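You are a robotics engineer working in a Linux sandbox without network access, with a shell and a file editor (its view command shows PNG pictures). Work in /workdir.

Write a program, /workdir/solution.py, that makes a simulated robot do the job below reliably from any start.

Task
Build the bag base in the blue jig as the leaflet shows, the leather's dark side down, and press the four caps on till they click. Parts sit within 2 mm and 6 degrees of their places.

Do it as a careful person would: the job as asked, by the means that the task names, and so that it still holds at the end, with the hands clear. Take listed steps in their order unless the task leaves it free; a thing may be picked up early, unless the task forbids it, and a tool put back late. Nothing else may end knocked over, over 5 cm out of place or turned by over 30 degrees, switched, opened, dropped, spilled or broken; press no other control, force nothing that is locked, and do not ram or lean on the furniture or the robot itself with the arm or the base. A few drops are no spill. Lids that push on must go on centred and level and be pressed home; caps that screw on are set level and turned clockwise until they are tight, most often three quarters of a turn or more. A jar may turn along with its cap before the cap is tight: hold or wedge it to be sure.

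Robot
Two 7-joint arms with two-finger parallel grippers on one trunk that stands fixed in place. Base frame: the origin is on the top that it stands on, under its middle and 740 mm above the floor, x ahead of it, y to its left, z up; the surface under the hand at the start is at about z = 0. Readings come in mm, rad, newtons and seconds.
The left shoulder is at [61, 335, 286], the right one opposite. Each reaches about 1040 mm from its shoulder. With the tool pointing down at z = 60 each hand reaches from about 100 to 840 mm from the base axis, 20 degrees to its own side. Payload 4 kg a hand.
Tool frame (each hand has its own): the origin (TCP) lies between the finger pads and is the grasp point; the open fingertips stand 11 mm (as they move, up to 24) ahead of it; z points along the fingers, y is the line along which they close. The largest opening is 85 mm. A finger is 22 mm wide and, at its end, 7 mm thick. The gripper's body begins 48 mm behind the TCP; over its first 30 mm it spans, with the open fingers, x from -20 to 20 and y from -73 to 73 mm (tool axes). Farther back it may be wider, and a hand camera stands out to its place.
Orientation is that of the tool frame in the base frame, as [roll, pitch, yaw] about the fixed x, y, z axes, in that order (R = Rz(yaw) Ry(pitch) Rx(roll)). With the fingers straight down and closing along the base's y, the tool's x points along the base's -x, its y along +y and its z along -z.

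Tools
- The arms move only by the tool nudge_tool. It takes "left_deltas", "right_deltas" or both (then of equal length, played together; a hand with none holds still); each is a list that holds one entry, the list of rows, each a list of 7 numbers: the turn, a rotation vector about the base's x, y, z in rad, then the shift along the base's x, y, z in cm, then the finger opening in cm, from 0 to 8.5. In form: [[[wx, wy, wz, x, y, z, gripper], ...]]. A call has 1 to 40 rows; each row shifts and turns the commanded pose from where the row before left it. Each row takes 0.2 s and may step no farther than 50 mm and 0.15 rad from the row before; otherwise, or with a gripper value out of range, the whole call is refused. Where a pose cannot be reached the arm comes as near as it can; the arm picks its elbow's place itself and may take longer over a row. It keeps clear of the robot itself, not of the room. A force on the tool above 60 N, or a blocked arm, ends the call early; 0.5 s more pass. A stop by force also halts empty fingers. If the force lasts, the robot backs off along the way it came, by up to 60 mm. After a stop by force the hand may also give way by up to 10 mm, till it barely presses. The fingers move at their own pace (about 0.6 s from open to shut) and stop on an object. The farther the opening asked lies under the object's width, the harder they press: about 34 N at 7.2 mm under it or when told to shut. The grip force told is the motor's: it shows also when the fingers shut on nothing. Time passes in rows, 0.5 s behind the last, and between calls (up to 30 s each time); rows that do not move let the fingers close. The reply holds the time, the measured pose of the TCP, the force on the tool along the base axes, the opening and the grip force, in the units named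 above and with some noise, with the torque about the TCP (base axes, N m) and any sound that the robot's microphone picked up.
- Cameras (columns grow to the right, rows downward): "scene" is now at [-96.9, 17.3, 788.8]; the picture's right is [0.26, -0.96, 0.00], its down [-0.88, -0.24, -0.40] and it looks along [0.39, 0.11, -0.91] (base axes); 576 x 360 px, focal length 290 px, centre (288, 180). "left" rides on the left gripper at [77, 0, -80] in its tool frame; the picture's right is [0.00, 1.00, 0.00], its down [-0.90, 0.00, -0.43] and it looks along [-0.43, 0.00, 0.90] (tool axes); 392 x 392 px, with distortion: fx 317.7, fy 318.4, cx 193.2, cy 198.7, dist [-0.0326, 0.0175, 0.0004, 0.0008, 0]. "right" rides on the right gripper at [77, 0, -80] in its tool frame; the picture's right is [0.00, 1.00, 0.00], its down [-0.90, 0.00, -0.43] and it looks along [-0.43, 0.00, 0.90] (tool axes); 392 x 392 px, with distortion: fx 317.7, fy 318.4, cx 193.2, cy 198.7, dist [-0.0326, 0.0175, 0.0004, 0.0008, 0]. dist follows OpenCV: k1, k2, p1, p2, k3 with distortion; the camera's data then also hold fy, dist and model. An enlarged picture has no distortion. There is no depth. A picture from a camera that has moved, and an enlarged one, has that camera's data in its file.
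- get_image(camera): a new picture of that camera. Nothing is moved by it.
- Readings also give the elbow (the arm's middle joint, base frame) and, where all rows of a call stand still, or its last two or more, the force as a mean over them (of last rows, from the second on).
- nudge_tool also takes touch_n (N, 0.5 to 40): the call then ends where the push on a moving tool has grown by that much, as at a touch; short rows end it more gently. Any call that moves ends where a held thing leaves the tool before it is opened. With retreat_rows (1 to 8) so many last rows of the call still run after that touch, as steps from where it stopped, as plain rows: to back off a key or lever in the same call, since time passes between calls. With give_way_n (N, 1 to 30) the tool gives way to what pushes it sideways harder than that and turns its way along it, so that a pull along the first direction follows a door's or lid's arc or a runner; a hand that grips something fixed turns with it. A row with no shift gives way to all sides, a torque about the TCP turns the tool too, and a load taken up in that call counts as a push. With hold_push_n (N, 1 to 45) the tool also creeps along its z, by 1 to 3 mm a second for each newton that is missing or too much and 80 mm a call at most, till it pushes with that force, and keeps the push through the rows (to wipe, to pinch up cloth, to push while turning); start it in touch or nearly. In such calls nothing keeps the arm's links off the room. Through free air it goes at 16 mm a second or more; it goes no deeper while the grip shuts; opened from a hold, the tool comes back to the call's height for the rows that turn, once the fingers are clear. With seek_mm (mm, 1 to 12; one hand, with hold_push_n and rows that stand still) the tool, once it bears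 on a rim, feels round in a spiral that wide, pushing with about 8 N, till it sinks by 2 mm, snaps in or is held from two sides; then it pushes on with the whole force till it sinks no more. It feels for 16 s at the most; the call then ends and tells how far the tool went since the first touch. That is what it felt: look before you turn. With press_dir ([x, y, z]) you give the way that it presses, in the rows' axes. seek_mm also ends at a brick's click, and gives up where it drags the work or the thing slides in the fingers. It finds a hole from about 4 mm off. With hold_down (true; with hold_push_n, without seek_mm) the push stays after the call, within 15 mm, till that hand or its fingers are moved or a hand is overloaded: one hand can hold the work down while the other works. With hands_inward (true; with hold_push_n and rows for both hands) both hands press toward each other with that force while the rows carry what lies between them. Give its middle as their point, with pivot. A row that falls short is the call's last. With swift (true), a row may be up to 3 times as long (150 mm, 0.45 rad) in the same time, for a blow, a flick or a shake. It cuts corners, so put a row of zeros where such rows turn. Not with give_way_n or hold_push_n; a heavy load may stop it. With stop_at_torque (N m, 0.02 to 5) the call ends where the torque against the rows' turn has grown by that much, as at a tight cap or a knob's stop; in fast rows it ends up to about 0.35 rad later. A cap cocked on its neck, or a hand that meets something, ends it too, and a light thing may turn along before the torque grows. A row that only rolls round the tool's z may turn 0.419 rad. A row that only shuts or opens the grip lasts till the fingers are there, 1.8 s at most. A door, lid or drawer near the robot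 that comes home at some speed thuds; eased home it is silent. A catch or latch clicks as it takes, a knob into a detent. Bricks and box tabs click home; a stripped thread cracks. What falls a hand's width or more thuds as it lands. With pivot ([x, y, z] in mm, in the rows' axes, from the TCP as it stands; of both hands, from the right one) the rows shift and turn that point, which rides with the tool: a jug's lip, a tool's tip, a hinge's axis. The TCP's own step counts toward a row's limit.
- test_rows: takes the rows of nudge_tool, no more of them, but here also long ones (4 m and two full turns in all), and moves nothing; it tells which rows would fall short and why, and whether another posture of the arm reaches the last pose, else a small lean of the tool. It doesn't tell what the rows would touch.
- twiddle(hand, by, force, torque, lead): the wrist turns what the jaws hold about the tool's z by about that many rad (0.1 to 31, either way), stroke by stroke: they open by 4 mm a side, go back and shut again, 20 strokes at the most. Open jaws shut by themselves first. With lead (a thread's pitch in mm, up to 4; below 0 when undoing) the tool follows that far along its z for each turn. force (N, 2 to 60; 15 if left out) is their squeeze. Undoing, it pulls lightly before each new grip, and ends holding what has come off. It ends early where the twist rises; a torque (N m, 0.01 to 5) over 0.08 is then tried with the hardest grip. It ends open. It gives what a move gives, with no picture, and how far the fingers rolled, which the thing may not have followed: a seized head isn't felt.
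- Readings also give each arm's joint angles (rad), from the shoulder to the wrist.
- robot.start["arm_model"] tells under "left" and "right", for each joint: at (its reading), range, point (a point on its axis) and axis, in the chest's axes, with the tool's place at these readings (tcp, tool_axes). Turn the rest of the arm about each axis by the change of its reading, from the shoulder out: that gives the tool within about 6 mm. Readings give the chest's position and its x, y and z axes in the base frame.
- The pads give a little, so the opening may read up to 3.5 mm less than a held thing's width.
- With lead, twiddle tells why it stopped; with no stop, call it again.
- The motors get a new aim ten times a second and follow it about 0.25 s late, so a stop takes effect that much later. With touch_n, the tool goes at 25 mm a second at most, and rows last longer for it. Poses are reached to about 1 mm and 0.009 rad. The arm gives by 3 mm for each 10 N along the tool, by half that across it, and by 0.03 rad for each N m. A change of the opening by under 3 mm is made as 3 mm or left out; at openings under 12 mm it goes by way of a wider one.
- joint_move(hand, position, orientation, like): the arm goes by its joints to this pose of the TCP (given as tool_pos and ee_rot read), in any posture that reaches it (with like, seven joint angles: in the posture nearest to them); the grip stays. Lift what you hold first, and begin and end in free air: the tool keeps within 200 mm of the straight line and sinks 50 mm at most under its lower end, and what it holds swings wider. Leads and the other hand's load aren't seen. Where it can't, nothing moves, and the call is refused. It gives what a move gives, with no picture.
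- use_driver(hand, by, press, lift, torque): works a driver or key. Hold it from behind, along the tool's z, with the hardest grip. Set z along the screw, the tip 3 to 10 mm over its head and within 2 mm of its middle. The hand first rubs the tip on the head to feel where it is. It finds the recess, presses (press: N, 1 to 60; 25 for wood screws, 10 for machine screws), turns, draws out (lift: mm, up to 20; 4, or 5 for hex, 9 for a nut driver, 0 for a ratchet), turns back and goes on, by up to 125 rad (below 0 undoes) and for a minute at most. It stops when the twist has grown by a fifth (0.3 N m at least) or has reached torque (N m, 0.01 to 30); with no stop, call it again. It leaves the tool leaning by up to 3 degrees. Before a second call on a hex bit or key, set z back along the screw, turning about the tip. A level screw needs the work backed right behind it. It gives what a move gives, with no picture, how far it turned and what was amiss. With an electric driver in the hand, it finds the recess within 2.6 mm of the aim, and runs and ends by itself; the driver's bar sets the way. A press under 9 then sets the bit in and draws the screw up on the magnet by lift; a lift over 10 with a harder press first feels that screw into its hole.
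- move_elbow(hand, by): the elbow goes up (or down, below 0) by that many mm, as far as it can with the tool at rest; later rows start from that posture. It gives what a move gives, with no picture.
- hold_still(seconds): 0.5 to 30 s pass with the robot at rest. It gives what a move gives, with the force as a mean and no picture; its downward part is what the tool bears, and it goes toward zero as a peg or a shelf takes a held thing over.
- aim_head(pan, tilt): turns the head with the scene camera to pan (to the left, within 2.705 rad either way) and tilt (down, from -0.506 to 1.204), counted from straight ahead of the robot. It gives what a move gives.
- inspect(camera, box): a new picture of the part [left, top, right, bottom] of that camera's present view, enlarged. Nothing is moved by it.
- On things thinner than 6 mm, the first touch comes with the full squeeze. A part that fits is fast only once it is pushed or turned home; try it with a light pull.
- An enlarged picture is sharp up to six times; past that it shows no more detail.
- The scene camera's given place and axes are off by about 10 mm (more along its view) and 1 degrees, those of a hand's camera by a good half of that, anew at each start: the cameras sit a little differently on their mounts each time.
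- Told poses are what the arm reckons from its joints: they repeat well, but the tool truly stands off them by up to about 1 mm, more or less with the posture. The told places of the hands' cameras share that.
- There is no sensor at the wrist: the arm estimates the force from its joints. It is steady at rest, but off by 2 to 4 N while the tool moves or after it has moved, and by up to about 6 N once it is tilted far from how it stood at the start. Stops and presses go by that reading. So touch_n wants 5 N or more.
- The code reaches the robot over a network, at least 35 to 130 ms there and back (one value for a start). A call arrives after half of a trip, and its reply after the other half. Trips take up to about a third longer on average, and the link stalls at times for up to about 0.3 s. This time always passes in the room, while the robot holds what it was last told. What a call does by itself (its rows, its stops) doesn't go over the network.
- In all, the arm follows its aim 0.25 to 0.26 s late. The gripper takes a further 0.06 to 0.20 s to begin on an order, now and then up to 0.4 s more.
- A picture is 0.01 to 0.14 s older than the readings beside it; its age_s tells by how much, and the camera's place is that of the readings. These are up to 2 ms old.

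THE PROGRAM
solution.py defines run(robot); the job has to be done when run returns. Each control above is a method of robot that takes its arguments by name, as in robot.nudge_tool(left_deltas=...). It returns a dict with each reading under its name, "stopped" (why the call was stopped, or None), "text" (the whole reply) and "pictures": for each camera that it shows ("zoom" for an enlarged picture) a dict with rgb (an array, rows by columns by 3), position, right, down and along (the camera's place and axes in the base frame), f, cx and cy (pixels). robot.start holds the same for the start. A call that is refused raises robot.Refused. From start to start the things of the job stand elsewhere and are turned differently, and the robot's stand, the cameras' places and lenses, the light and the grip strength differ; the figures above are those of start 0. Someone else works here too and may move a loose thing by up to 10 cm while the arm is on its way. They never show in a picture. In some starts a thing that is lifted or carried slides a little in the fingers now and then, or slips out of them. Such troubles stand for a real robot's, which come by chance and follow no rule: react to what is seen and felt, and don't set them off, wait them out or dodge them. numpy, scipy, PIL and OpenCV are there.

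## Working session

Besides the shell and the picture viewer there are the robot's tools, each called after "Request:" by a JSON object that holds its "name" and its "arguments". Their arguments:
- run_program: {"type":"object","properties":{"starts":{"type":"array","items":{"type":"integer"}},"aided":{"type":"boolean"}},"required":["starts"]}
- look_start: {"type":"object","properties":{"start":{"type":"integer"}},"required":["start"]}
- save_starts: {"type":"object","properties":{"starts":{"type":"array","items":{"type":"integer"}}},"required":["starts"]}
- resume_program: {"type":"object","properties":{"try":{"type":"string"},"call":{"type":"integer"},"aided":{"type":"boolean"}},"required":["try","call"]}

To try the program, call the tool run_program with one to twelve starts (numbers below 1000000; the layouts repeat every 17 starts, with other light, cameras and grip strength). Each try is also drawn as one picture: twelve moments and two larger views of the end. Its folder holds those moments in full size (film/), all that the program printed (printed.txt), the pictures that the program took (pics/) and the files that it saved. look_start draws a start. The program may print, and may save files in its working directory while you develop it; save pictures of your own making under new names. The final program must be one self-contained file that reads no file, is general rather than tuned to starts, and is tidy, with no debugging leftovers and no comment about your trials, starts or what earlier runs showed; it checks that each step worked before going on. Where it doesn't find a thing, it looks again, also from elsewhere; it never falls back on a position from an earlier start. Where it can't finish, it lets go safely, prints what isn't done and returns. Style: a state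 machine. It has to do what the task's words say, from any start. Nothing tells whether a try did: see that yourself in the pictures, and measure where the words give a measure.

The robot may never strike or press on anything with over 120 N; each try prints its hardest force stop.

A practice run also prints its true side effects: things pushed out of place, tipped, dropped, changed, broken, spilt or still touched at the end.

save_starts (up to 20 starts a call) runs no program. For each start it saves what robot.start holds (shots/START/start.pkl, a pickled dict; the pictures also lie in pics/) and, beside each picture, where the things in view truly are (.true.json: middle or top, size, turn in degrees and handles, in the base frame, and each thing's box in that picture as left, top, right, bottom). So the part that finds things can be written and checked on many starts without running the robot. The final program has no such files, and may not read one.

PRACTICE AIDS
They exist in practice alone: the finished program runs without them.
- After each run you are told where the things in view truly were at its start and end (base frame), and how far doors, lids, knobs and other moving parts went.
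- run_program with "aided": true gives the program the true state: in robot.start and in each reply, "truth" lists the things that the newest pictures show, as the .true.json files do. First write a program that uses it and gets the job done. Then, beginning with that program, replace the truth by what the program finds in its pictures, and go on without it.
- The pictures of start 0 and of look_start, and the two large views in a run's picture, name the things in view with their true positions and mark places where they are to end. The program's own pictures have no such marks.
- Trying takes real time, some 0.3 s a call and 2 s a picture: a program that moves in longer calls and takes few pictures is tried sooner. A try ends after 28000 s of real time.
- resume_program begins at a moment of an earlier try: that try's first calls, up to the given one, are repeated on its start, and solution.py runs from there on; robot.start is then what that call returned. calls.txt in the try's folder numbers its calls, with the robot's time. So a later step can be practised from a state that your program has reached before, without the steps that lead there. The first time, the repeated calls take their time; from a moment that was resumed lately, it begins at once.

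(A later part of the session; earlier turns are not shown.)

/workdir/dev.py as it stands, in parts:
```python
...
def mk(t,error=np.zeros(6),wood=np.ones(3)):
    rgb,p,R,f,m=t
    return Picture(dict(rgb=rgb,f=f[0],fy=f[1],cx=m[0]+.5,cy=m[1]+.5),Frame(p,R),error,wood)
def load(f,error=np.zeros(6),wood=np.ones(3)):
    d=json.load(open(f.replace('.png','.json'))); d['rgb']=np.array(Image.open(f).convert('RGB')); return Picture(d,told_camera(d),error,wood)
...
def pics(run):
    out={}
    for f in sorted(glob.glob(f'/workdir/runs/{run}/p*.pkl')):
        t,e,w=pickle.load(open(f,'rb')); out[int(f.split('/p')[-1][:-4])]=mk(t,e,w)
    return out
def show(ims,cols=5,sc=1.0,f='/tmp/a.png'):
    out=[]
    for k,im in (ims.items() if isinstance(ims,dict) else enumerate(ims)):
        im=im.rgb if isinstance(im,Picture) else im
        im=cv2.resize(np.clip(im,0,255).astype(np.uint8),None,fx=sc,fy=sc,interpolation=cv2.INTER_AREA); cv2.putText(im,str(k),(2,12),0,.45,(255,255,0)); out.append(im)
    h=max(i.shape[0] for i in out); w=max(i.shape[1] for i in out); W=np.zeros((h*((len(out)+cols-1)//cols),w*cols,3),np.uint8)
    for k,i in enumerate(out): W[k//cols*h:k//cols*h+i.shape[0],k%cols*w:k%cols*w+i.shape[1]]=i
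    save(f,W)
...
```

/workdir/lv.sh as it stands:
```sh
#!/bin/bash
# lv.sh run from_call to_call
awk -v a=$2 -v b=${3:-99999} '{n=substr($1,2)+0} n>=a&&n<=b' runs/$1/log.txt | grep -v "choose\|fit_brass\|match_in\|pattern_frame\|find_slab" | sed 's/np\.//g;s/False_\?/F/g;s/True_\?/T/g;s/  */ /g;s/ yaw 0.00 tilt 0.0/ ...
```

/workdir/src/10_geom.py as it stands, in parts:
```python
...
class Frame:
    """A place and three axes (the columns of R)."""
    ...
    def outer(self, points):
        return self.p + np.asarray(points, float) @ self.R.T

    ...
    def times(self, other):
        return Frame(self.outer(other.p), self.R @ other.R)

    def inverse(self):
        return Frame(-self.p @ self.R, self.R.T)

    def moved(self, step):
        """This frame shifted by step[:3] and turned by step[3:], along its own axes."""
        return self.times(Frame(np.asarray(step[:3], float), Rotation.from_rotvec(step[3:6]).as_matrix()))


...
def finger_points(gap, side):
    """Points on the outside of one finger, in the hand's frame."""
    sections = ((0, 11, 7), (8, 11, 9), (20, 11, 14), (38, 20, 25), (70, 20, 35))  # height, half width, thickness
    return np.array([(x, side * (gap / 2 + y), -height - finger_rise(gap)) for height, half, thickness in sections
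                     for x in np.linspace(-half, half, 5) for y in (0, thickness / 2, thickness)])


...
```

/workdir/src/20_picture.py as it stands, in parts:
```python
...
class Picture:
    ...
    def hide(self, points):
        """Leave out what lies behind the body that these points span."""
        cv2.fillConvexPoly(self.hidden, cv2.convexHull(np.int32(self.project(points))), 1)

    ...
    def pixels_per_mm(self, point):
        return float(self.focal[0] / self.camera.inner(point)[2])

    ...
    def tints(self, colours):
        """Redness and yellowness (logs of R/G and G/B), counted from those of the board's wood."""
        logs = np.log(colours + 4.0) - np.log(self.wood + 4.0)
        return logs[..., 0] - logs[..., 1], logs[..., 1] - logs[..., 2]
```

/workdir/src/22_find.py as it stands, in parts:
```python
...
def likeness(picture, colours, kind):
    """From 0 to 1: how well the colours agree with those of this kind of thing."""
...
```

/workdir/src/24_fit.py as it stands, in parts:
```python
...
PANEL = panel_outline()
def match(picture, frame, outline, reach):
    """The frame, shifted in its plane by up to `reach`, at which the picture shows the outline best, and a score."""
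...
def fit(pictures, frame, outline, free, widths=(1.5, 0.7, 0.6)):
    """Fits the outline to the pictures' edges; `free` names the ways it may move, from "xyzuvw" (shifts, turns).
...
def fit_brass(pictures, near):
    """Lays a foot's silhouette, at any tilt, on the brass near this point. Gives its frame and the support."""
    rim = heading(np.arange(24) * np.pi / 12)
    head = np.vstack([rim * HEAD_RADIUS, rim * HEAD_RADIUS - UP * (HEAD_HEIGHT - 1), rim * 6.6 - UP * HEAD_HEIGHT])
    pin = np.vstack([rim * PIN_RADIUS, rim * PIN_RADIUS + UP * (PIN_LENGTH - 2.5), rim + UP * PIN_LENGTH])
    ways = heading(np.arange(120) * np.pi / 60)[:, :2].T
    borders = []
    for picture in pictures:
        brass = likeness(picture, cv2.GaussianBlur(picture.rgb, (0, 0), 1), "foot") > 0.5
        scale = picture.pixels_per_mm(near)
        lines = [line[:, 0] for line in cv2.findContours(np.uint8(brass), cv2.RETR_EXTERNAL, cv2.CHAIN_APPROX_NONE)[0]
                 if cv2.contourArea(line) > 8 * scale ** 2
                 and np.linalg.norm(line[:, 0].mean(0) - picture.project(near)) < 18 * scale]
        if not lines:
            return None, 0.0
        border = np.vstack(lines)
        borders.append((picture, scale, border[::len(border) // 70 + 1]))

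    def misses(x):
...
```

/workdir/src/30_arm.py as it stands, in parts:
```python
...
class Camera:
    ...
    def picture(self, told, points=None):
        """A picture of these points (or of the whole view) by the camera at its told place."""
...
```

View /tmp/a.png

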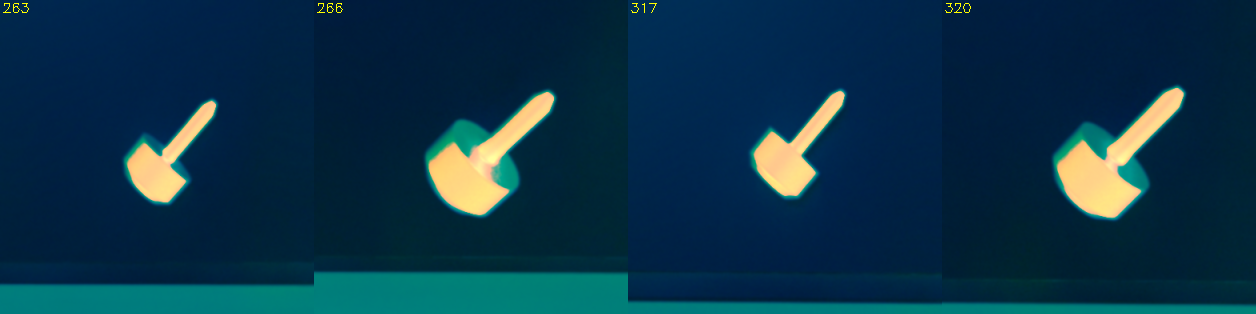

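```bash
cd /workdir; python - <<'E'
import re
s=open('src/24_fit.py').read()
s=s.replace('''        brass = likeness(picture, cv2.GaussianBlur(picture.rgb, (0, 0), 1), "foot") > 0.5
        scale = picture.pixels_per_mm(near)
''','''        colours, scale = cv2.GaussianBlur(picture.rgb, (0, 0), 1), picture.pixels_per_mm(near)
        brass, yellow = likeness(picture, colours, "foot") > 0.5, picture.tints(colours)[1]
        close = cv2.distanceTransform(np.uint8(~brass), cv2.DIST_L2, 3) < 4 * scale
        brass |= close & (yellow > np.median(yellow) + 0.5)  # where it mirrors what it lies on
''')
open('src/24_fit.py','w').write(s)
E
python -c "
from dev import *
P=pics('028_start11')
for a,b in ((263,266),(317,320),(342,345)):
    f,s=fit_brass([P[a],P[b]],np.array([228,-32,33.])); print(f.p,np.degrees([f.yaw,f.tilt]),s)
P=pics('028_start12')
ks=[k for k in P if 240<=k<=300]
print(ks)
show({k:P[k] for k in ks},cols=4,sc=0.7)"; W=200 ./lv.sh 028_start12 240 300
```

```text
[227.71 -31.87  35.2 ] [-42.39  95.71] 0.9307692307692308
[227.18 -32.03  36.22] [-40.83  91.92] 0.946969696969697
[227.56 -32.08  34.96] [-40.82  91.66] 0.9548872180451128
[245, 249, 262, 265, 275, 276, 277, 278, 279, 280, 285, 289, 293, 297]
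[240] grip (14.0,) 13.9 0.1
[241] == inspect left 292.1 4 0 0 
[245] truth foot(235,-72,35 y77 t0)
[245] locate -> (F([206.17 78.59 32. ]), 0.90)
[245] locate -> (F([236.22 78.43 32. ]), 0.90)
[245] locate -> (F([205.75 -72.42 32. ]), 0.90)
[245] locate -> (F([235.34 -71.99 32. ]), 0.88)
[245] == seek left 295.6 4 0 0 
[249] fit xyzw -> (F([348.18 273.1 25.53] yaw 89.94 tilt 0.0), 0.97)
[249] fit xyzuvw -> (F([348.18 273.1 25.62] yaw 89.94 tilt 0.1), 0.97)
[249] == grasp left 300.1 4 0 0 
[255] settle 4 [348.18 273.1 24.87 1.57 0. 0. ] [-0.02 -0.23 0.23 -0.2 -3. 1.59]
[256] lower 14.93 F [348.01 273.27 14.7 1.57 -0. 0. ] [-2.1, -2.0, 1.8] 68.0
[257] grip (50.0,) 56.1 20.6
[258] == fit_panel left 309.7 4 0 0 F([ 0.14 -0. -10.63] yaw 180.00 tilt 179.8)
[262] truth leather(306,80,120 y-90 t0)
[265] truth leather(306,-69,119 y-90 t0)
[265] locate -> (F([205.35 78.38 32. ]), 0.90)
[265] locate -> (F([235.42 78.19 32. ]), 0.90)
[265] locate -> (F([204.95 -72.04 32. ]), 0.90)
[265] locate -> (F([234.67 -71.69 32. ]), 0.90)
[266] STOP stopped in row 7 (left hand): the held thing left the tool; the commanded pose is now the measured one
[266] !! Setback the left arm was stopped: stopped in row 7 (left hand): the held thing left the tool; the commanded pose is now the measured one
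[266] == recover left 318.4 4 0 0 F([ 0.14 -0. -10.63] yaw 180.00 tilt 179.8)
[268] grip (60.0,) 59.8 0.0
[269] == survey left 321.7 4 0 0 
[274] truth leather(243,-1,41 y-90 t35) foot(232,-72,36 y79 t20)
[276] truth foot(232,78,36 y-20 t19)
[280] {'leather': [[252.0, -2.0]], 'stiffener': [[176.0, 272.0]], 'lining': [[264.0, 272.0]], 'foot': [], 'cap': [[291.0, -290.0], [291.0, -189.0], [291.0, -239.0], [293.0, -341.0], [171.0, -385.0], [
[280] == inspect left 326.5 4 0 0 
[285] locate -> (F([206.06 78.3 32. ]), 0.90)
[285] locate -> (F([205.75 -72.65 32. ]), 0.90)
[285] == sweep left 339.8 2 0 0 
```

View /tmp/a.png

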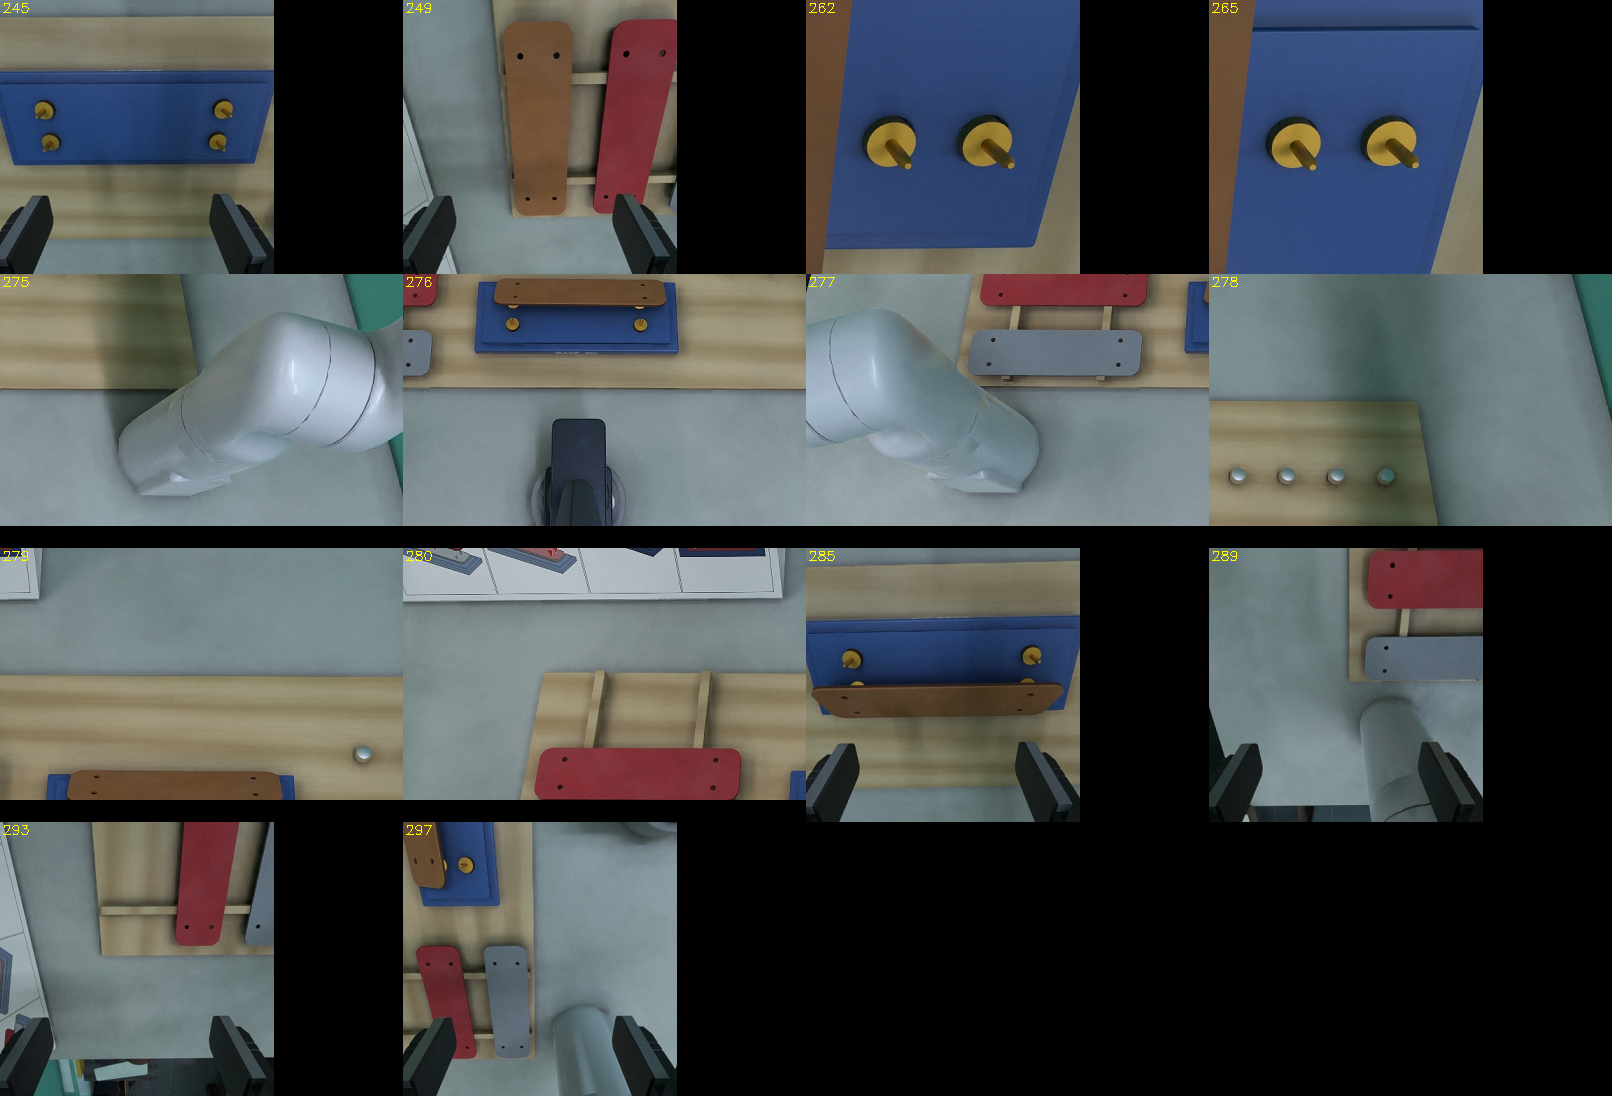

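```bash
cd /workdir; grep -n "== \|!!" runs/028_start5/log.txt | sed -n 1,200p | cut -c1-130 | awk 'NR>8' | grep -n "" | sed -n 1,90p | cut -d: -f3- | head -90
```

```text
[115] == seek left 137.1 1 0 0 
[122] == grasp left 144.0 1 0 0 
[129] !! Setback the fingers missed the foot
[129] == recover left 152.3 1 0 0 
[132] == survey left 156.6 1 0 0 
[143] == inspect left 163.5 1 0 0 
[148] == seek left 175.7 1 0 0 
[155] == grasp left 182.6 1 0 0 
[164] == fit_foot left 198.3 1 0 0 F([ 0.12 -0.    2.6 ] yaw 180.00 tilt 179.7)
[175] == inspect left 216.6 2 0 0 
[179] == seek left 220.1 2 0 0 
[186] == grasp left 226.0 2 0 0 
[194] == fit_foot left 235.3 2 0 0 F([-0.09 -0.    3.  ] yaw 180.00 tilt 180.0)
[196] !! Setback the left arm was stopped: stopped in row 8 (left hand): the held thing left the tool; the commanded pose is n
[196] == recover left 237.4 2 0 0 F([-0.09 -0.    3.  ] yaw 180.00 tilt 180.0)
[198] == survey left 240.0 2 0 0 
[209] == inspect left 246.5 2 0 0 
[214] == seek left 260.0 2 0 0 
[221] == grasp left 266.1 2 0 0 
[227] == fit_foot left 273.8 2 0 0 F([ 0.37 -0.    3.4 ] yaw 180.00 tilt 179.9)
[240] == inspect left 287.7 3 0 0 
[244] == seek left 290.7 3 0 0 
[251] == grasp left 297.6 3 0 0 
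[259] !! Setback the fingers missed the foot
[259] == recover left 310.9 3 0 0 
[262] == survey left 315.7 3 0 0 
[273] == inspect left 324.2 3 0 0 
[278] == seek left 337.1 3 0 0 
[285] == grasp left 344.8 3 0 0 
[293] == fit_foot left 358.4 3 0 0 F([ 0.1 -0.   2.8] yaw 180.00 tilt 179.8)
[308] == inspect left 376.8 4 0 0 
[312] == seek left 379.9 4 0 0 
[316] == grasp left 384.3 4 0 0 
[324] == fit_panel left 392.4 4 0 0 F([ -0.13  -0.   -10.75] yaw 180.00 tilt 179.9)
[340] == inspect left 411.4 4 0 0 
[344] == seek left 416.2 4 1 0 
[348] == grasp left 420.7 4 1 0 
[356] == fit_panel left 429.8 4 1 0 F([-73.19  -0.     4.57] yaw 180.00 tilt 168.7)
[371] == fit_panel left 445.3 4 1 0 F([-71.07  -0.     0.77] yaw -180.00 tilt 169.4)
[383] !! Setback the left arm fell short
[383] == recover left 456.8 4 1 0 F([-68.11  -0.    -3.16] yaw -180.00 tilt 169.6)
[386] == find_jig left 460.0 4 1 0 F([-68.11  -0.    -3.16] yaw -180.00 tilt 169.6)
[392] == fit_panel left 465.9 4 1 0 F([-68.11  -0.    -3.16] yaw -180.00 tilt 169.6)
[409] == inspect left 484.6 4 1 0 
[413] == seek left 489.5 4 2 0 
[417] == grasp left 494.1 4 2 0 
[423] == fit_panel left 500.5 4 2 0 F([-27.96  -0.    -9.21] yaw 180.00 tilt 179.9)
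[439] == fit_panel left 518.0 4 2 0 F([-28.44  -0.   -14.32] yaw -180.00 tilt 178.6)
[457] == inspect left 536.6 4 2 0 
[461] == seek left 541.2 4 3 0 
[468] == grasp left 548.2 4 3 0 
[476] == fit_cap left 556.9 4 3 0 F([-0.1  -0.   -6.01] yaw 180.00 tilt 179.8)
[495] == inspect left 579.7 4 3 1 
[499] == seek left 582.8 4 3 1 
[506] == grasp left 589.6 4 3 1 
[514] == fit_cap left 598.6 4 3 1 F([ 0.47 -0.   -5.7 ] yaw 180.00 tilt 179.9)
[531] == inspect left 618.8 4 3 2 
[535] == seek left 622.3 4 3 2 
[542] == grasp left 629.7 4 3 2 
[550] == fit_cap left 638.6 4 3 2 F([ 0.18  0.   -5.69] yaw 180.00 tilt 179.8)
[565] == inspect left 657.4 4 3 3 
[569] == seek left 661.0 4 3 3 
[576] == grasp left 669.1 4 3 3 
[586] == fit_cap left 679.8 4 3 3 F([ 1.28  0.   -4.24] yaw 180.00 tilt 168.7)
[604] == inspect left 702.2 4 3 4 
[608] == finish left 705.5 4 3 4 
```

```bash
cd /workdir; W=170 ./lv.sh 028_start5 115 129; W=170 ./lv.sh 028_start5 244 259; W=170 ./lv.sh 028_start5 344 457 | grep -v "fit xyw\|grip"; python -c "
from dev import *
P=pics('028_start5')
ks=[k for k in P if 344<=k<=457]
print(ks)
show({k:P[k] for k in ks if k in (348,366,367,368,380,381,382,402,403,404,434,435,436,449,450,451,452)},cols=4,sc=0.8)"
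```

```text
[115] truth foot(205,28,35 y-70 t0)
[115] locate -> (F([204.88 28.56 32. ]), 0.90)
[115] == seek left 137.1 1 0 0 
[122] measure_foot -> F([ 246.56 -234.85 18. ])
[122] == grasp left 144.0 1 0 0 
[127] settle 3 [ 246.56 -234.85 38. 0. 0. 0. ] [-0.08 0.26 0.3 -0.59 5. 0.59]
[128] lower 21.14 F [ 246.48 -234.89 21.1 -0. 0.01 0. ] [0.1, 0.8, -0.1] 14.5
[129] grip (0.0,) 0.0 19.7
[129] !! Setback the fingers missed the foot
[129] == recover left 152.3 1 0 0 
[244] truth foot(205,-122,35 y-86 t0)
[244] locate -> (F([204.71 28.82 32. ]), 0.90)
[244] locate -> (F([235.66 29.14 32. ]), 0.88)
[244] locate -> (F([ 205.94 -121.69 32. ]), 0.90)
[244] == seek left 290.7 3 0 0 
[251] measure_foot -> F([ 76.71 -173.11 6.79] yaw -57.01 tilt 67.4)
[251] == grasp left 297.6 3 0 0 
[257] settle 4 [ 82.63 -182.22 25.66 2.15 0.2 0. ] [ 0.2 0.26 -0.29 -0.04 -3. 1.59]
[258] lower 8.73 F [ 83.22 -182.41 8.65 2.15 0.2 0. ] [-0.8, 0.7, 0.3] 13.5
[259] grip (0.0,) 0.0 20.7
[259] !! Setback the fingers missed the foot
[259] == recover left 310.9 3 0 0 
[344] truth leather(220,-48,34 y-90 t0) foot(235,-123,35 y-81 t0)
[344] locate xyw -> (F([220.03 -46.94 36. ] yaw 90.07 tilt 0.0), 0.85)
[344] fit xyzvw -> (F([219.92 -46.94 36.24] yaw 90.08 tilt 0.0), 0.86)
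[344] == seek left 416.2 4 1 0 
[348] fit xyzw -> (F([171.7 223.28 24.54] yaw 90.14 tilt 0.0), 0.97)
[348] fit xyzuvw -> (F([171.81 223.26 24.81] yaw 90.18 tilt 0.3), 0.97)
[348] == grasp left 420.7 4 1 0 
[353] settle 3 [172.04 150.26 25.05 1.57 -0.2 0. ] [-0.11 -0.02 0.42 -1.4 1. 6.59]
[354] lower 14.29 F [171.8 150.74 15.07 1.57 -0.2 0.01] [-0.7, -0.3, -1.9] 68.0
[356] == fit_panel left 429.8 4 1 0 F([-73.19 -0. 4.57] yaw 180.00 tilt 168.7)
[360] truth stiffener(307,102,125 y-90 t0)
[363] truth stiffener(307,-49,125 y-90 t0)
[366] truth stiffener(221,-46,66 y-90 t0)
[366] fit xzv -> (F([221.35 -48.66 70.82] yaw 90.18 tilt 0.7), 0.54)
[369] settle 3 [ 220.02 -117.22 40.67 1.57 -0.19 0. ] [ 0.14 -0.26 0.62 -1.44 4.15 5.59]
[370] lower 19.05 T [ 220.11 -117.68 41.39 1.57 -0.18 0. ] [-0.1, -1.2, 0.3] 56.0
[370] insert [219.79 -47.22 47. ] -3.43 [-71.07 -0. 0.77] part [219.98 -47.63 53.43]
[371] == fit_panel left 445.3 4 1 0 F([-71.07 -0. 0.77] yaw -180.00 tilt 169.4)
[375] truth leather(219,-48,34 y-90 t0) stiffener(307,102,124 y-90 t1) foot(235,27,35 y-72 t0)
[378] truth stiffener(307,-48,124 y-90 t1)
[381] truth stiffener(221,-44,62 y-90 t1)
[381] fit xzv -> (F([221.3 -49.7 69.69] yaw 90.14 tilt 0.4), 0.52)
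[383] SHORT [ 219.58 -113.69 37.57 1.57 -0.18 0. ] [ 1.44 -0.17 3.43 0. -0. -0.01] []
[383] !! Setback the left arm fell short
[383] == recover left 456.8 4 1 0 F([-68.11 -0. -3.16] yaw -180.00 tilt 169.6)
[386] == find_jig left 460.0 4 1 0 F([-68.11 -0. -3.16] yaw -180.00 tilt 169.6)
[389] truth stiffener(308,-23,182 y-91 t10) foot(205,-123,35 y-86 t0)
[392] truth stiffener(188,-23,182 y-91 t10)
[392] == fit_panel left 465.9 4 1 0 F([-68.11 -0. -3.16] yaw -180.00 tilt 169.6)
[396] truth stiffener(307,100,124 y-90 t0)
[399] truth stiffener(307,-50,124 y-90 t0)
[402] truth stiffener(218,-41,59 y-90 t0)
[402] fit xzv -> (F([218.15 -40.99 62.13] yaw 90.20 tilt 1.4), 0.68)
[405] settle 3 [ 219.02 -120.45 43.29 1.57 -0.16 -0. ] [ 0.18 0.25 0.71 2.2 0.1 -0.59]
[406] lower 23.45 T [ 219.52 -120.48 31.72 1.58 -0.16 -0. ] [-0.6, -1.4, 1.5] 56.0
[406] insert [218.83 -47.17 47. ] 8.21 [-73.89 -0. 2.03] part [219.17 -47.25 41.79]
[409] == inspect left 484.6 4 1 0 
[413] truth stiffener(219,-48,37 y-90 t0) foot(234,27,35 y-72 t0)
[413] locate xyw -> (F([219.75 -47.23 39. ] yaw 90.01 tilt 0.0), 0.87)
[413] fit xyzvw -> (F([219.64 -47.29 39.24] yaw 90.05 tilt 0.1), 0.87)
[413] == seek left 489.5 4 2 0 
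[417] fit xyzw -> (F([259.76 223.41 24.47] yaw 90.11 tilt 0.0), 0.99)
[417] fit xyzuvw -> (F([259.77 223.39 24.66] yaw 90.11 tilt 0.2), 0.99)
[417] == grasp left 494.1 4 2 0 
[420] settle 1 [259.83 195.39 24.91 1.57 0. 0. ] [ 0.29 0.16 0.09 3.84 -2. 3.59]
[421] lower 14.91 F [259.41 195.55 15.2 1.58 -0. 0. ] [-0.7, -0.3, 0.4] 68.5
[423] == fit_panel left 500.5 4 2 0 F([-27.96 -0. -9.21] yaw 180.00 tilt 179.9)
[427] truth lining(305,55,127 y-90 t0)
[430] truth lining(304,-95,127 y-90 t0)
[433] truth lining(218,-48,61 y-90 t4)
[433] fit xzv -> (F([218.82 -47.64 71.37] yaw 90.33 tilt 1.6), 0.61)
[437] settle 4 [219.56 -76.63 39.4 1.57 0.03 0. ] [-0.09 -0.15 -0.09 0.84 2.99 1.59]
[438] lower 21.29 T [219.92 -76.54 34.11 1.57 0.03 -0. ] [-0.8, 0.9, 1.2] 56.0
[438] insert [219.53 -47.83 47. ] 2.46 [-28.44 -0. -14.32] part [219.86 -47.67 47.54]
[439] == fit_panel left 518.0 4 2 0 F([-28.44 -0. -14.32] yaw -180.00 tilt 178.6)
[443] truth stiffener(220,-48,37 y-90 t0) lining(304,55,126 y-90 t0) foot(205,27,35 y-73 t0) foot(235,27,35 y-74 t0)
[446] truth lining(304,-95,126 y-90 t1) foot(235,-123,35 y-79 t0)
[449] truth lining(218,-49,60 y-90 t1)
[449] fit xzv -> (F([218.83 -48.83 61.47] yaw 89.99 tilt 0.5), 0.97)
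[453] settle 4 [219.75 -76.52 44.17 1.57 0.03 0. ] [ 0.17 -0.15 -0.26 2.67 0.65 3.59]
[454] lower 26.82 T [220.31 -76.47 34.01 1.57 0.03 0. ] [0.6, 1.2, 0.8] 56.0
[454] insert [219.77 -47.91 47. ] 7.18 [-28.35 0. -9.61] part [220.3 -47.86 42.82]
[457] == inspect left 536.6 4 2 0 
[344, 348, 360, 363, 366, 375, 378, 381, 389, 392, 396, 399, 402, 413, 417, 427, 430, 433, 443, 446, 449]
```

View /tmp/a.png

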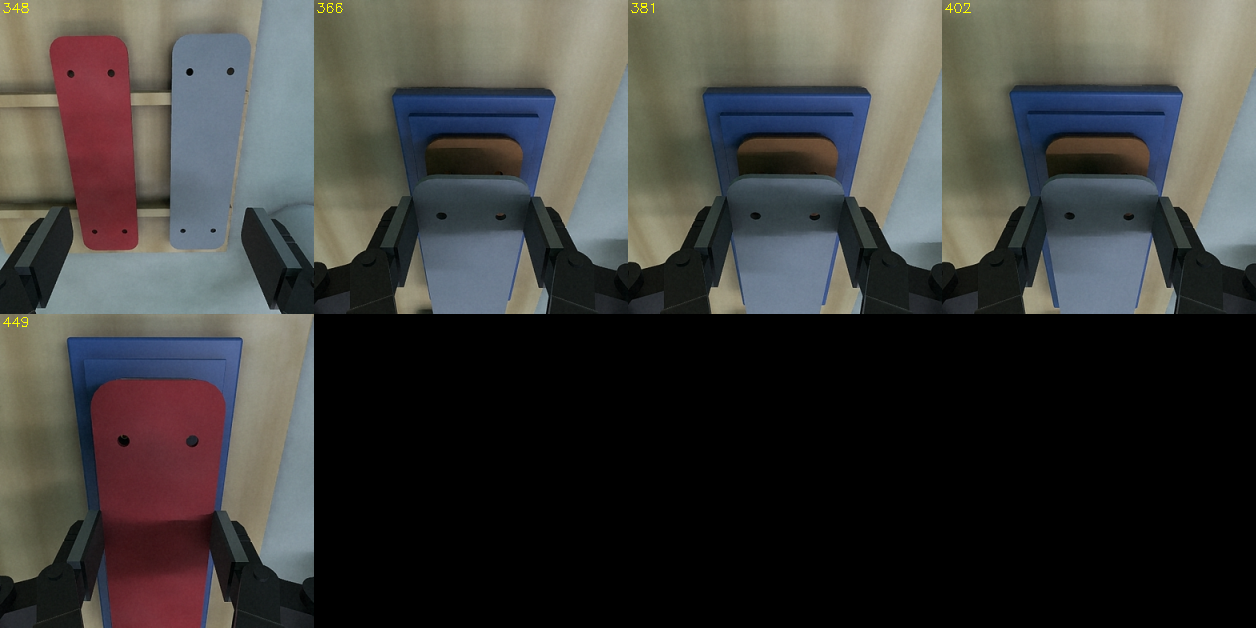

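```bash
cd /workdir; cat > e9.py <<'E'
from dev import *
import re,zlib,base64,sys,time
def state(run,n):
    src=open('src/40_build.py').read()
    x=pickle.loads(zlib.decompress(base64.b64decode(open(f'runs/{run}/s{n:04d}.txt').read())))
    return x
def find(x,tag,out):
    if isinstance(x,tuple) and x and isinstance(x[0],str) and x[0]==tag: out.append(x)
    if isinstance(x,dict): [find(v,tag,out) for v in x.values()]
    elif isinstance(x,(list,tuple)): [find(v,tag,out) for v in x]
    return out
F=lambda t:Frame(t[2]['p'],t[2]['R'])
for run in sorted(glob.glob('runs/028*')):
    run=run[5:]; L=open(f'runs/{run}/log.txt').read().split('\n'); P=None
    for i,l in enumerate(L):
        if '== fit_panel' in l: n0=int(re.match(r'\[(\d+)',l)[1]); arm=l.split()[3]
        if 'fit xzv' in l:
            n=int(re.match(r'\[(\d+)',l)[1]); x=state(run,n0)
            held=F(find(x,'@Held',[])[0][2]['frame']); a=[t[2] for t in find(x,'@Arm',[]) if t[2]['name']==arm][0]
            t,e,w=pickle.load(open(f'runs/{run}/p{n:04d}.pkl','rb')); p=mk(t,e,w)
            hand=p.told.times(F(a['mount']).inverse())
            for side in (1,-1): p.hide(hand.outer(finger_points(56,side)))
            part=hand.times(held); off=held.inverse().p[0]
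            t0=time.time()
            r=[fit([p],part.moved([0,0,dz+pitch*off,0,pitch,0]),PANEL,'xzv') for dz in (0,-3) for pitch in (0,.05,-.05,.1,-.1,.16,-.16)]
            f,s=max(r,key=lambda v:v[1])
            print(run[4:],n,'off %.0f'%off,part.p,'new',f.p,'%.1f'%np.degrees(f.tilt),'%.2f'%s,' '.join('%.0f'%(100*v[1]) for v in r),'| old',re.sub(r' +',' ',l.split('F(')[1]),L[i-1].split('truth')[-1][:32] if 'truth' in L[i-1] else '')
E
python e9.py | cut -c1-250; python -c "
from dev import *
P=pics('028_start5')
f,s=fit_brass([P[248],P[251]],np.array([78,-175,10.])); print(f.p,np.degrees([f.yaw,f.tilt]),s); show([P[248],P[251]],2)"; W=170 ./lv.sh 028_start5 260 290 | grep "truth\|measure"
```

```text
start1 327 off -1 [220.34 -48.09  67.01] new [220.34 -47.83  67.05] 0.3 0.94 94 94 93 68 73 20 62 93 94 94 84 72 15 41 | old [220.33 -47.89 69.92] yaw 90.11 tilt 2.2), 0.57)  leather(220,-48,64 y-90 t0)
start1 359 off -73 [220.76 -48.94  65.95] new [220.76 -48.93  67.63] 1.0 0.64 64 63 64 63 63 21 63 38 41 37 16 36 31 38 | old [220.76 -48.93 67.63] yaw 90.49 tilt 1.0), 0.64)  stiffener(220,-49,64 y-89 t0)
start1 391 off -28 [219.72 -48.38  65.76] new [219.71 -47.88  63.99] 2.6 0.96 96 96 65 96 64 38 61 96 96 64 96 61 96 34 | old [219.71 -47.73 67.36] yaw 90.96 tilt 0.2), 0.65)  lining(220,-48,62 y-89 t2)
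start10 261 off 0 [222.02  53.47  66.8 ] new [222.02  53.49  66.5 ] 0.1 0.80 79 79 79 79 79 13 79 79 79 79 79 79 62 80 | old [222.02 53.44 66.5 ] yaw 89.82 tilt 0.1), 0.80)  leather(223,53,64 y-90 t0)
start10 298 off 73 [219.31  52.31  66.17] new [219.31  52.16  66.5 ] 0.3 0.82 82 82 82 82 82 36 82 82 51 78 51 70 50 64 | old [219.31 52.17 66.51] yaw -90.05 tilt 0.3), 0.82)  stiffener(219,52,64 y-90 t0)
start10 329 off -0 [218.35  52.15  65.53] new [218.35  52.24  65.84] 0.2 0.98 98 98 98 34 98 13 63 98 98 98 98 97 18 97 | old [218.35 52.24 65.83] yaw -90.10 tilt 0.2), 0.98)  lining(218,52,64 y-90 t0)
start11 496 off -0 [222.45 -47.42  66.89] new [222.45 -46.73  66.87] 0.7 0.65 61 63 62 26 62 14 62 62 61 62 40 61 25 65 | old [222.45 -46.74 67.25] yaw -89.99 tilt 0.2), 0.61)  leather(222,-46,64 y-90 t0)
start11 533 off 28 [222.53 -47.88  65.92] new [222.53 -46.91  65.65] 1.0 0.59 59 58 51 43 44 33 44 43 43 59 43 58 40 49 | old [222.54 -48.11 67.98] yaw -90.22 tilt 0.9), 0.54)  stiffener(222,-47,65 y-90 t0)
start11 567 off -0 [222.68 -46.54  65.88] new [222.68 -46.4   66.42] 0.4 0.77 76 72 76 68 77 25 75 76 76 76 64 76 32 75 | old [222.68 -46.39 66.36] yaw -90.22 tilt 0.2), 0.76)  lining(222,-46,64 y-90 t0)
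start13 240 off 0 [217.35  52.4   67.15] new [217.35  52.59  67.82] 0.3 0.85 84 84 84 30 59 26 65 84 84 84 79 85 36 18 | old [217.35 52.59 67.81] yaw 89.70 tilt 0.3), 0.84)  leather(218,52,65 y-90 t0)
start13 290 off 73 [218.08  51.4   65.81] new [218.07  50.89  62.8 ] 2.7 0.70 70 54 69 46 70 47 69 38 39 38 41 64 25 41 | old [218.07 50.89 62.8 ] yaw -90.21 tilt 2.7), 0.69)  stiffener(218,50,61 y-90 t2)
start13 322 off -0 [218.78  51.89  65.81] new [218.78  52.04  66.59] 0.2 0.78 77 78 77 78 72 29 32 77 78 78 76 61 14 24 | old [218.78 52.04 66.59] yaw -90.16 tilt 0.2), 0.77)  lining(219,52,64 y-90 t0)
start14 291 off -0 [219.89  53.07  66.55] new [219.89  53.2   63.52] 0.1 0.88 86 88 86 29 86 18 75 86 86 86 65 83 17 75 | old [219.89 53.2 63.55] yaw 89.82 tilt 0.0), 0.86)  leather(220,53,61 y-90 t0)
start14 331 off 72 [219.78  51.81  65.83] new [219.78  52.28  67.33] 0.9 0.69 69 69 69 69 68 63 69 69 69 69 49 65 49 58 | old [219.78 52.29 67.33] yaw -89.89 tilt 0.9), 0.69)  stiffener(219,52,65 y-89 t0)
start14 367 off 0 [218.98  50.86  65.36] new [218.98  50.9   65.64] 0.7 0.70 70 68 70 59 70 25 51 70 69 70 53 70 18 68 | old [218.98 50.9 65.63] yaw -89.47 tilt 0.7), 0.70)  lining(219,51,64 y-90 t0)
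start15 255 off 0 [220.25  51.45  67.31] new [220.25  51.24  67.3 ] 0.3 0.81 81 80 80 29 46 33 58 80 80 80 75 80 17 78 | old [220.25 51.25 67.3 ] yaw 89.59 tilt 0.3), 0.81)  leather(220,51,65 y-90 t0)
start15 293 off 73 [219.33  51.78  65.49] new [219.33  51.65  67.78] 2.0 0.70 69 69 69 42 69 42 69 69 45 69 70 50 31 48 | old [219.33 52.16 67.1 ] yaw -90.26 tilt 0.8), 0.69)  stiffener(220,52,64 y-91 t0)
start15 324 off -0 [220.22  51.01  65.36] new [220.22  51.26  65.53] 0.1 0.93 93 93 92 26 83 28 69 92 92 93 92 91 16 35 | old [220.22 51.26 65.48] yaw -90.73 tilt 0.1), 0.89)  lining(220,51,64 y-91 t0)
start3 300 off -0 [219.41  55.23  66.58] new [219.41  55.62  66.52] 0.3 0.82 81 81 81 81 81 18 54 81 81 81 78 80 30 82 | old [219.41 55.62 66.52] yaw 89.99 tilt 0.3), 0.81)  leather(220,55,64 y-90 t0)
start3 409 off 73 [220.92  53.56  65.68] new [220.92  53.91  65.54] 0.1 0.79 78 79 78 79 78 40 78 78 79 79 49 72 79 57 | old [220.92 53.94 64.97] yaw -89.87 tilt 0.3), 0.79)  stiffener(221,54,64 y-90 t0)
start3 440 off -1 [222.02  54.44  66.4 ] new [222.02  54.41  66.53] 0.1 0.81 81 81 80 32 80 36 52 81 81 81 66 77 17 76 | old [222.02 54.41 66.53] yaw -90.22 tilt 0.1), 0.81)  lining(222,54,64 y-90 t0)
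start4 254 off 0 [219.61  52.94  66.41] new [219.61  52.55  66.84] 0.6 0.62 62 60 62 29 46 11 38 62 60 62 26 61 25 35 | old [219.61 52.27 70.91] yaw 90.11 tilt 4.4), 0.46)  leather(219,53,64 y-90 t0)
start4 290 off 73 [221.57  51.66  65.23] new [221.58  51.65  66.34] 0.3 0.95 95 95 95 95 95 73 74 95 74 95 60 74 60 46 | old [221.57 51.64 66.34] yaw -90.73 tilt 0.3), 0.95)  stiffener(221,52,64 y-91 t0)
start4 322 off -0 [220.79  51.41  65.53] new [220.79  51.47  66.35] 0.9 0.77 77 76 73 76 76 15 72 76 72 76 35 72 25 41 | old [220.79 51.47 66.43] yaw -90.16 tilt 1.0), 0.75)  lining(221,51,64 y-90 t0)
start5 334 off -0 [222.21 -45.25  67.35] new [222.21 -45.15  67.49] 0.0 0.88 88 88 88 41 87 14 74 87 88 88 87 87 25 87 | old [222.21 -45.15 67.5 ] yaw 90.22 tilt 0.0), 0.88)  leather(222,-46,65 y-90 t0)
start5 366 off -73 [221.34 -45.84  67.51] new [221.35 -48.8   70.09] 0.1 0.61 54 53 54 61 54 19 54 47 59 45 24 47 28 54 | old [221.35 -48.66 70.82] yaw 90.18 tilt 0.7), 0.54)  stiffener(221,-46,66 y-90 t0)
start5 381 off -70 [221.28 -46.06  66.38] new [221.26 -43.45  63.46] 0.4 0.69 51 68 49 69 51 24 50 39 42 30 67 49 22 46 | old [221.3 -49.7 69.69] yaw 90.14 tilt 0.4), 0.52)  stiffener(221,-44,62 y-90 t1)
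start5 402 off -66 [218.16 -47.63  66.18] new [218.15 -40.93  62.17] 1.5 0.71 68 68 68 71 70 19 54 42 36 37 69 38 33 36 | old [218.15 -40.99 62.13] yaw 90.20 tilt 1.4), 0.68)  stiffener(218,-41,59 y-90 t0)
start5 433 off -28 [218.81 -48.11  66.26] new [218.81 -47.75  63.17] 4.5 0.95 95 95 59 94 61 68 60 92 95 74 95 41 94 49 | old [218.82 -47.64 71.37] yaw 90.33 tilt 1.6), 0.61)  lining(218,-48,61 y-90 t4)
start5 449 off -29 [218.82 -48.65  66.18] new [218.83 -48.83  61.47] 0.5 0.97 97 82 97 24 60 27 61 97 97 97 75 97 26 60 | old [218.83 -48.83 61.47] yaw 89.99 tilt 0.5), 0.97)  lining(218,-49,60 y-90 t1)
start6 240 off 1 [218.1   50.82  66.63] new [218.1   50.76  70.09] 4.6 0.56 47 45 46 50 36 21 38 48 47 50 48 49 21 56 | old [218.1 51. 66.76] yaw 89.70 tilt 0.5), 0.48)  leather(218,51,64 y-90 t2)
start6 278 off 73 [220.83  52.36  65.69] new [220.83  52.49  66.12] 0.3 0.96 95 95 95 96 96 32 96 95 95 96 82 82 59 38 | old [220.83 52.48 66.11] yaw -90.35 tilt 0.3), 0.95)  stiffener(221,53,65 y-90 t0)
start6 312 off -0 [220.32  50.69  65.7 ] new [220.32  50.86  65.71] 0.5 0.81 81 79 80 34 79 15 76 80 80 79 79 79 15 76 | old [220.32 50.86 65.71] yaw -90.50 tilt 0.5), 0.81)  lining(220,51,64 y-90 t0)
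start7 313 off -0 [218.15  53.52  66.87] new [218.15  53.34  68.01] 0.9 0.47 47 47 35 28 34 24 26 35 47 38 36 38 15 31 | old [218.15 53.36 68.01] yaw 90.50 tilt 0.9), 0.46)  leather(218,53,64 y-89 t0)
start7 350 off 73 [218.73  53.09  65.72] new [218.73  53.09  65.65] 0.2 0.79 79 79 79 79 79 48 79 79 78 79 72 61 47 53 | old [218.73 53.09 65.64] yaw -89.29 tilt 0.2), 0.79)  stiffener(218,53,64 y-89 t0)
start7 380 off 0 [219.74  52.38  64.97] new [219.74  52.22  65.23] 0.4 0.95 95 95 95 95 95 14 95 95 95 95 95 95 35 95 | old [219.74 52.22 65.23] yaw -89.42 tilt 0.4), 0.95)  lining(220,52,63 y-89 t0)
[  74.27 -169.95    7.95] [16.74  4.77] 0.9421487603305785
[267] truth foot(72,-165,12 y-142 t0)
[285] measure_foot -> F([ 72.31 -164.28 9. ])
```

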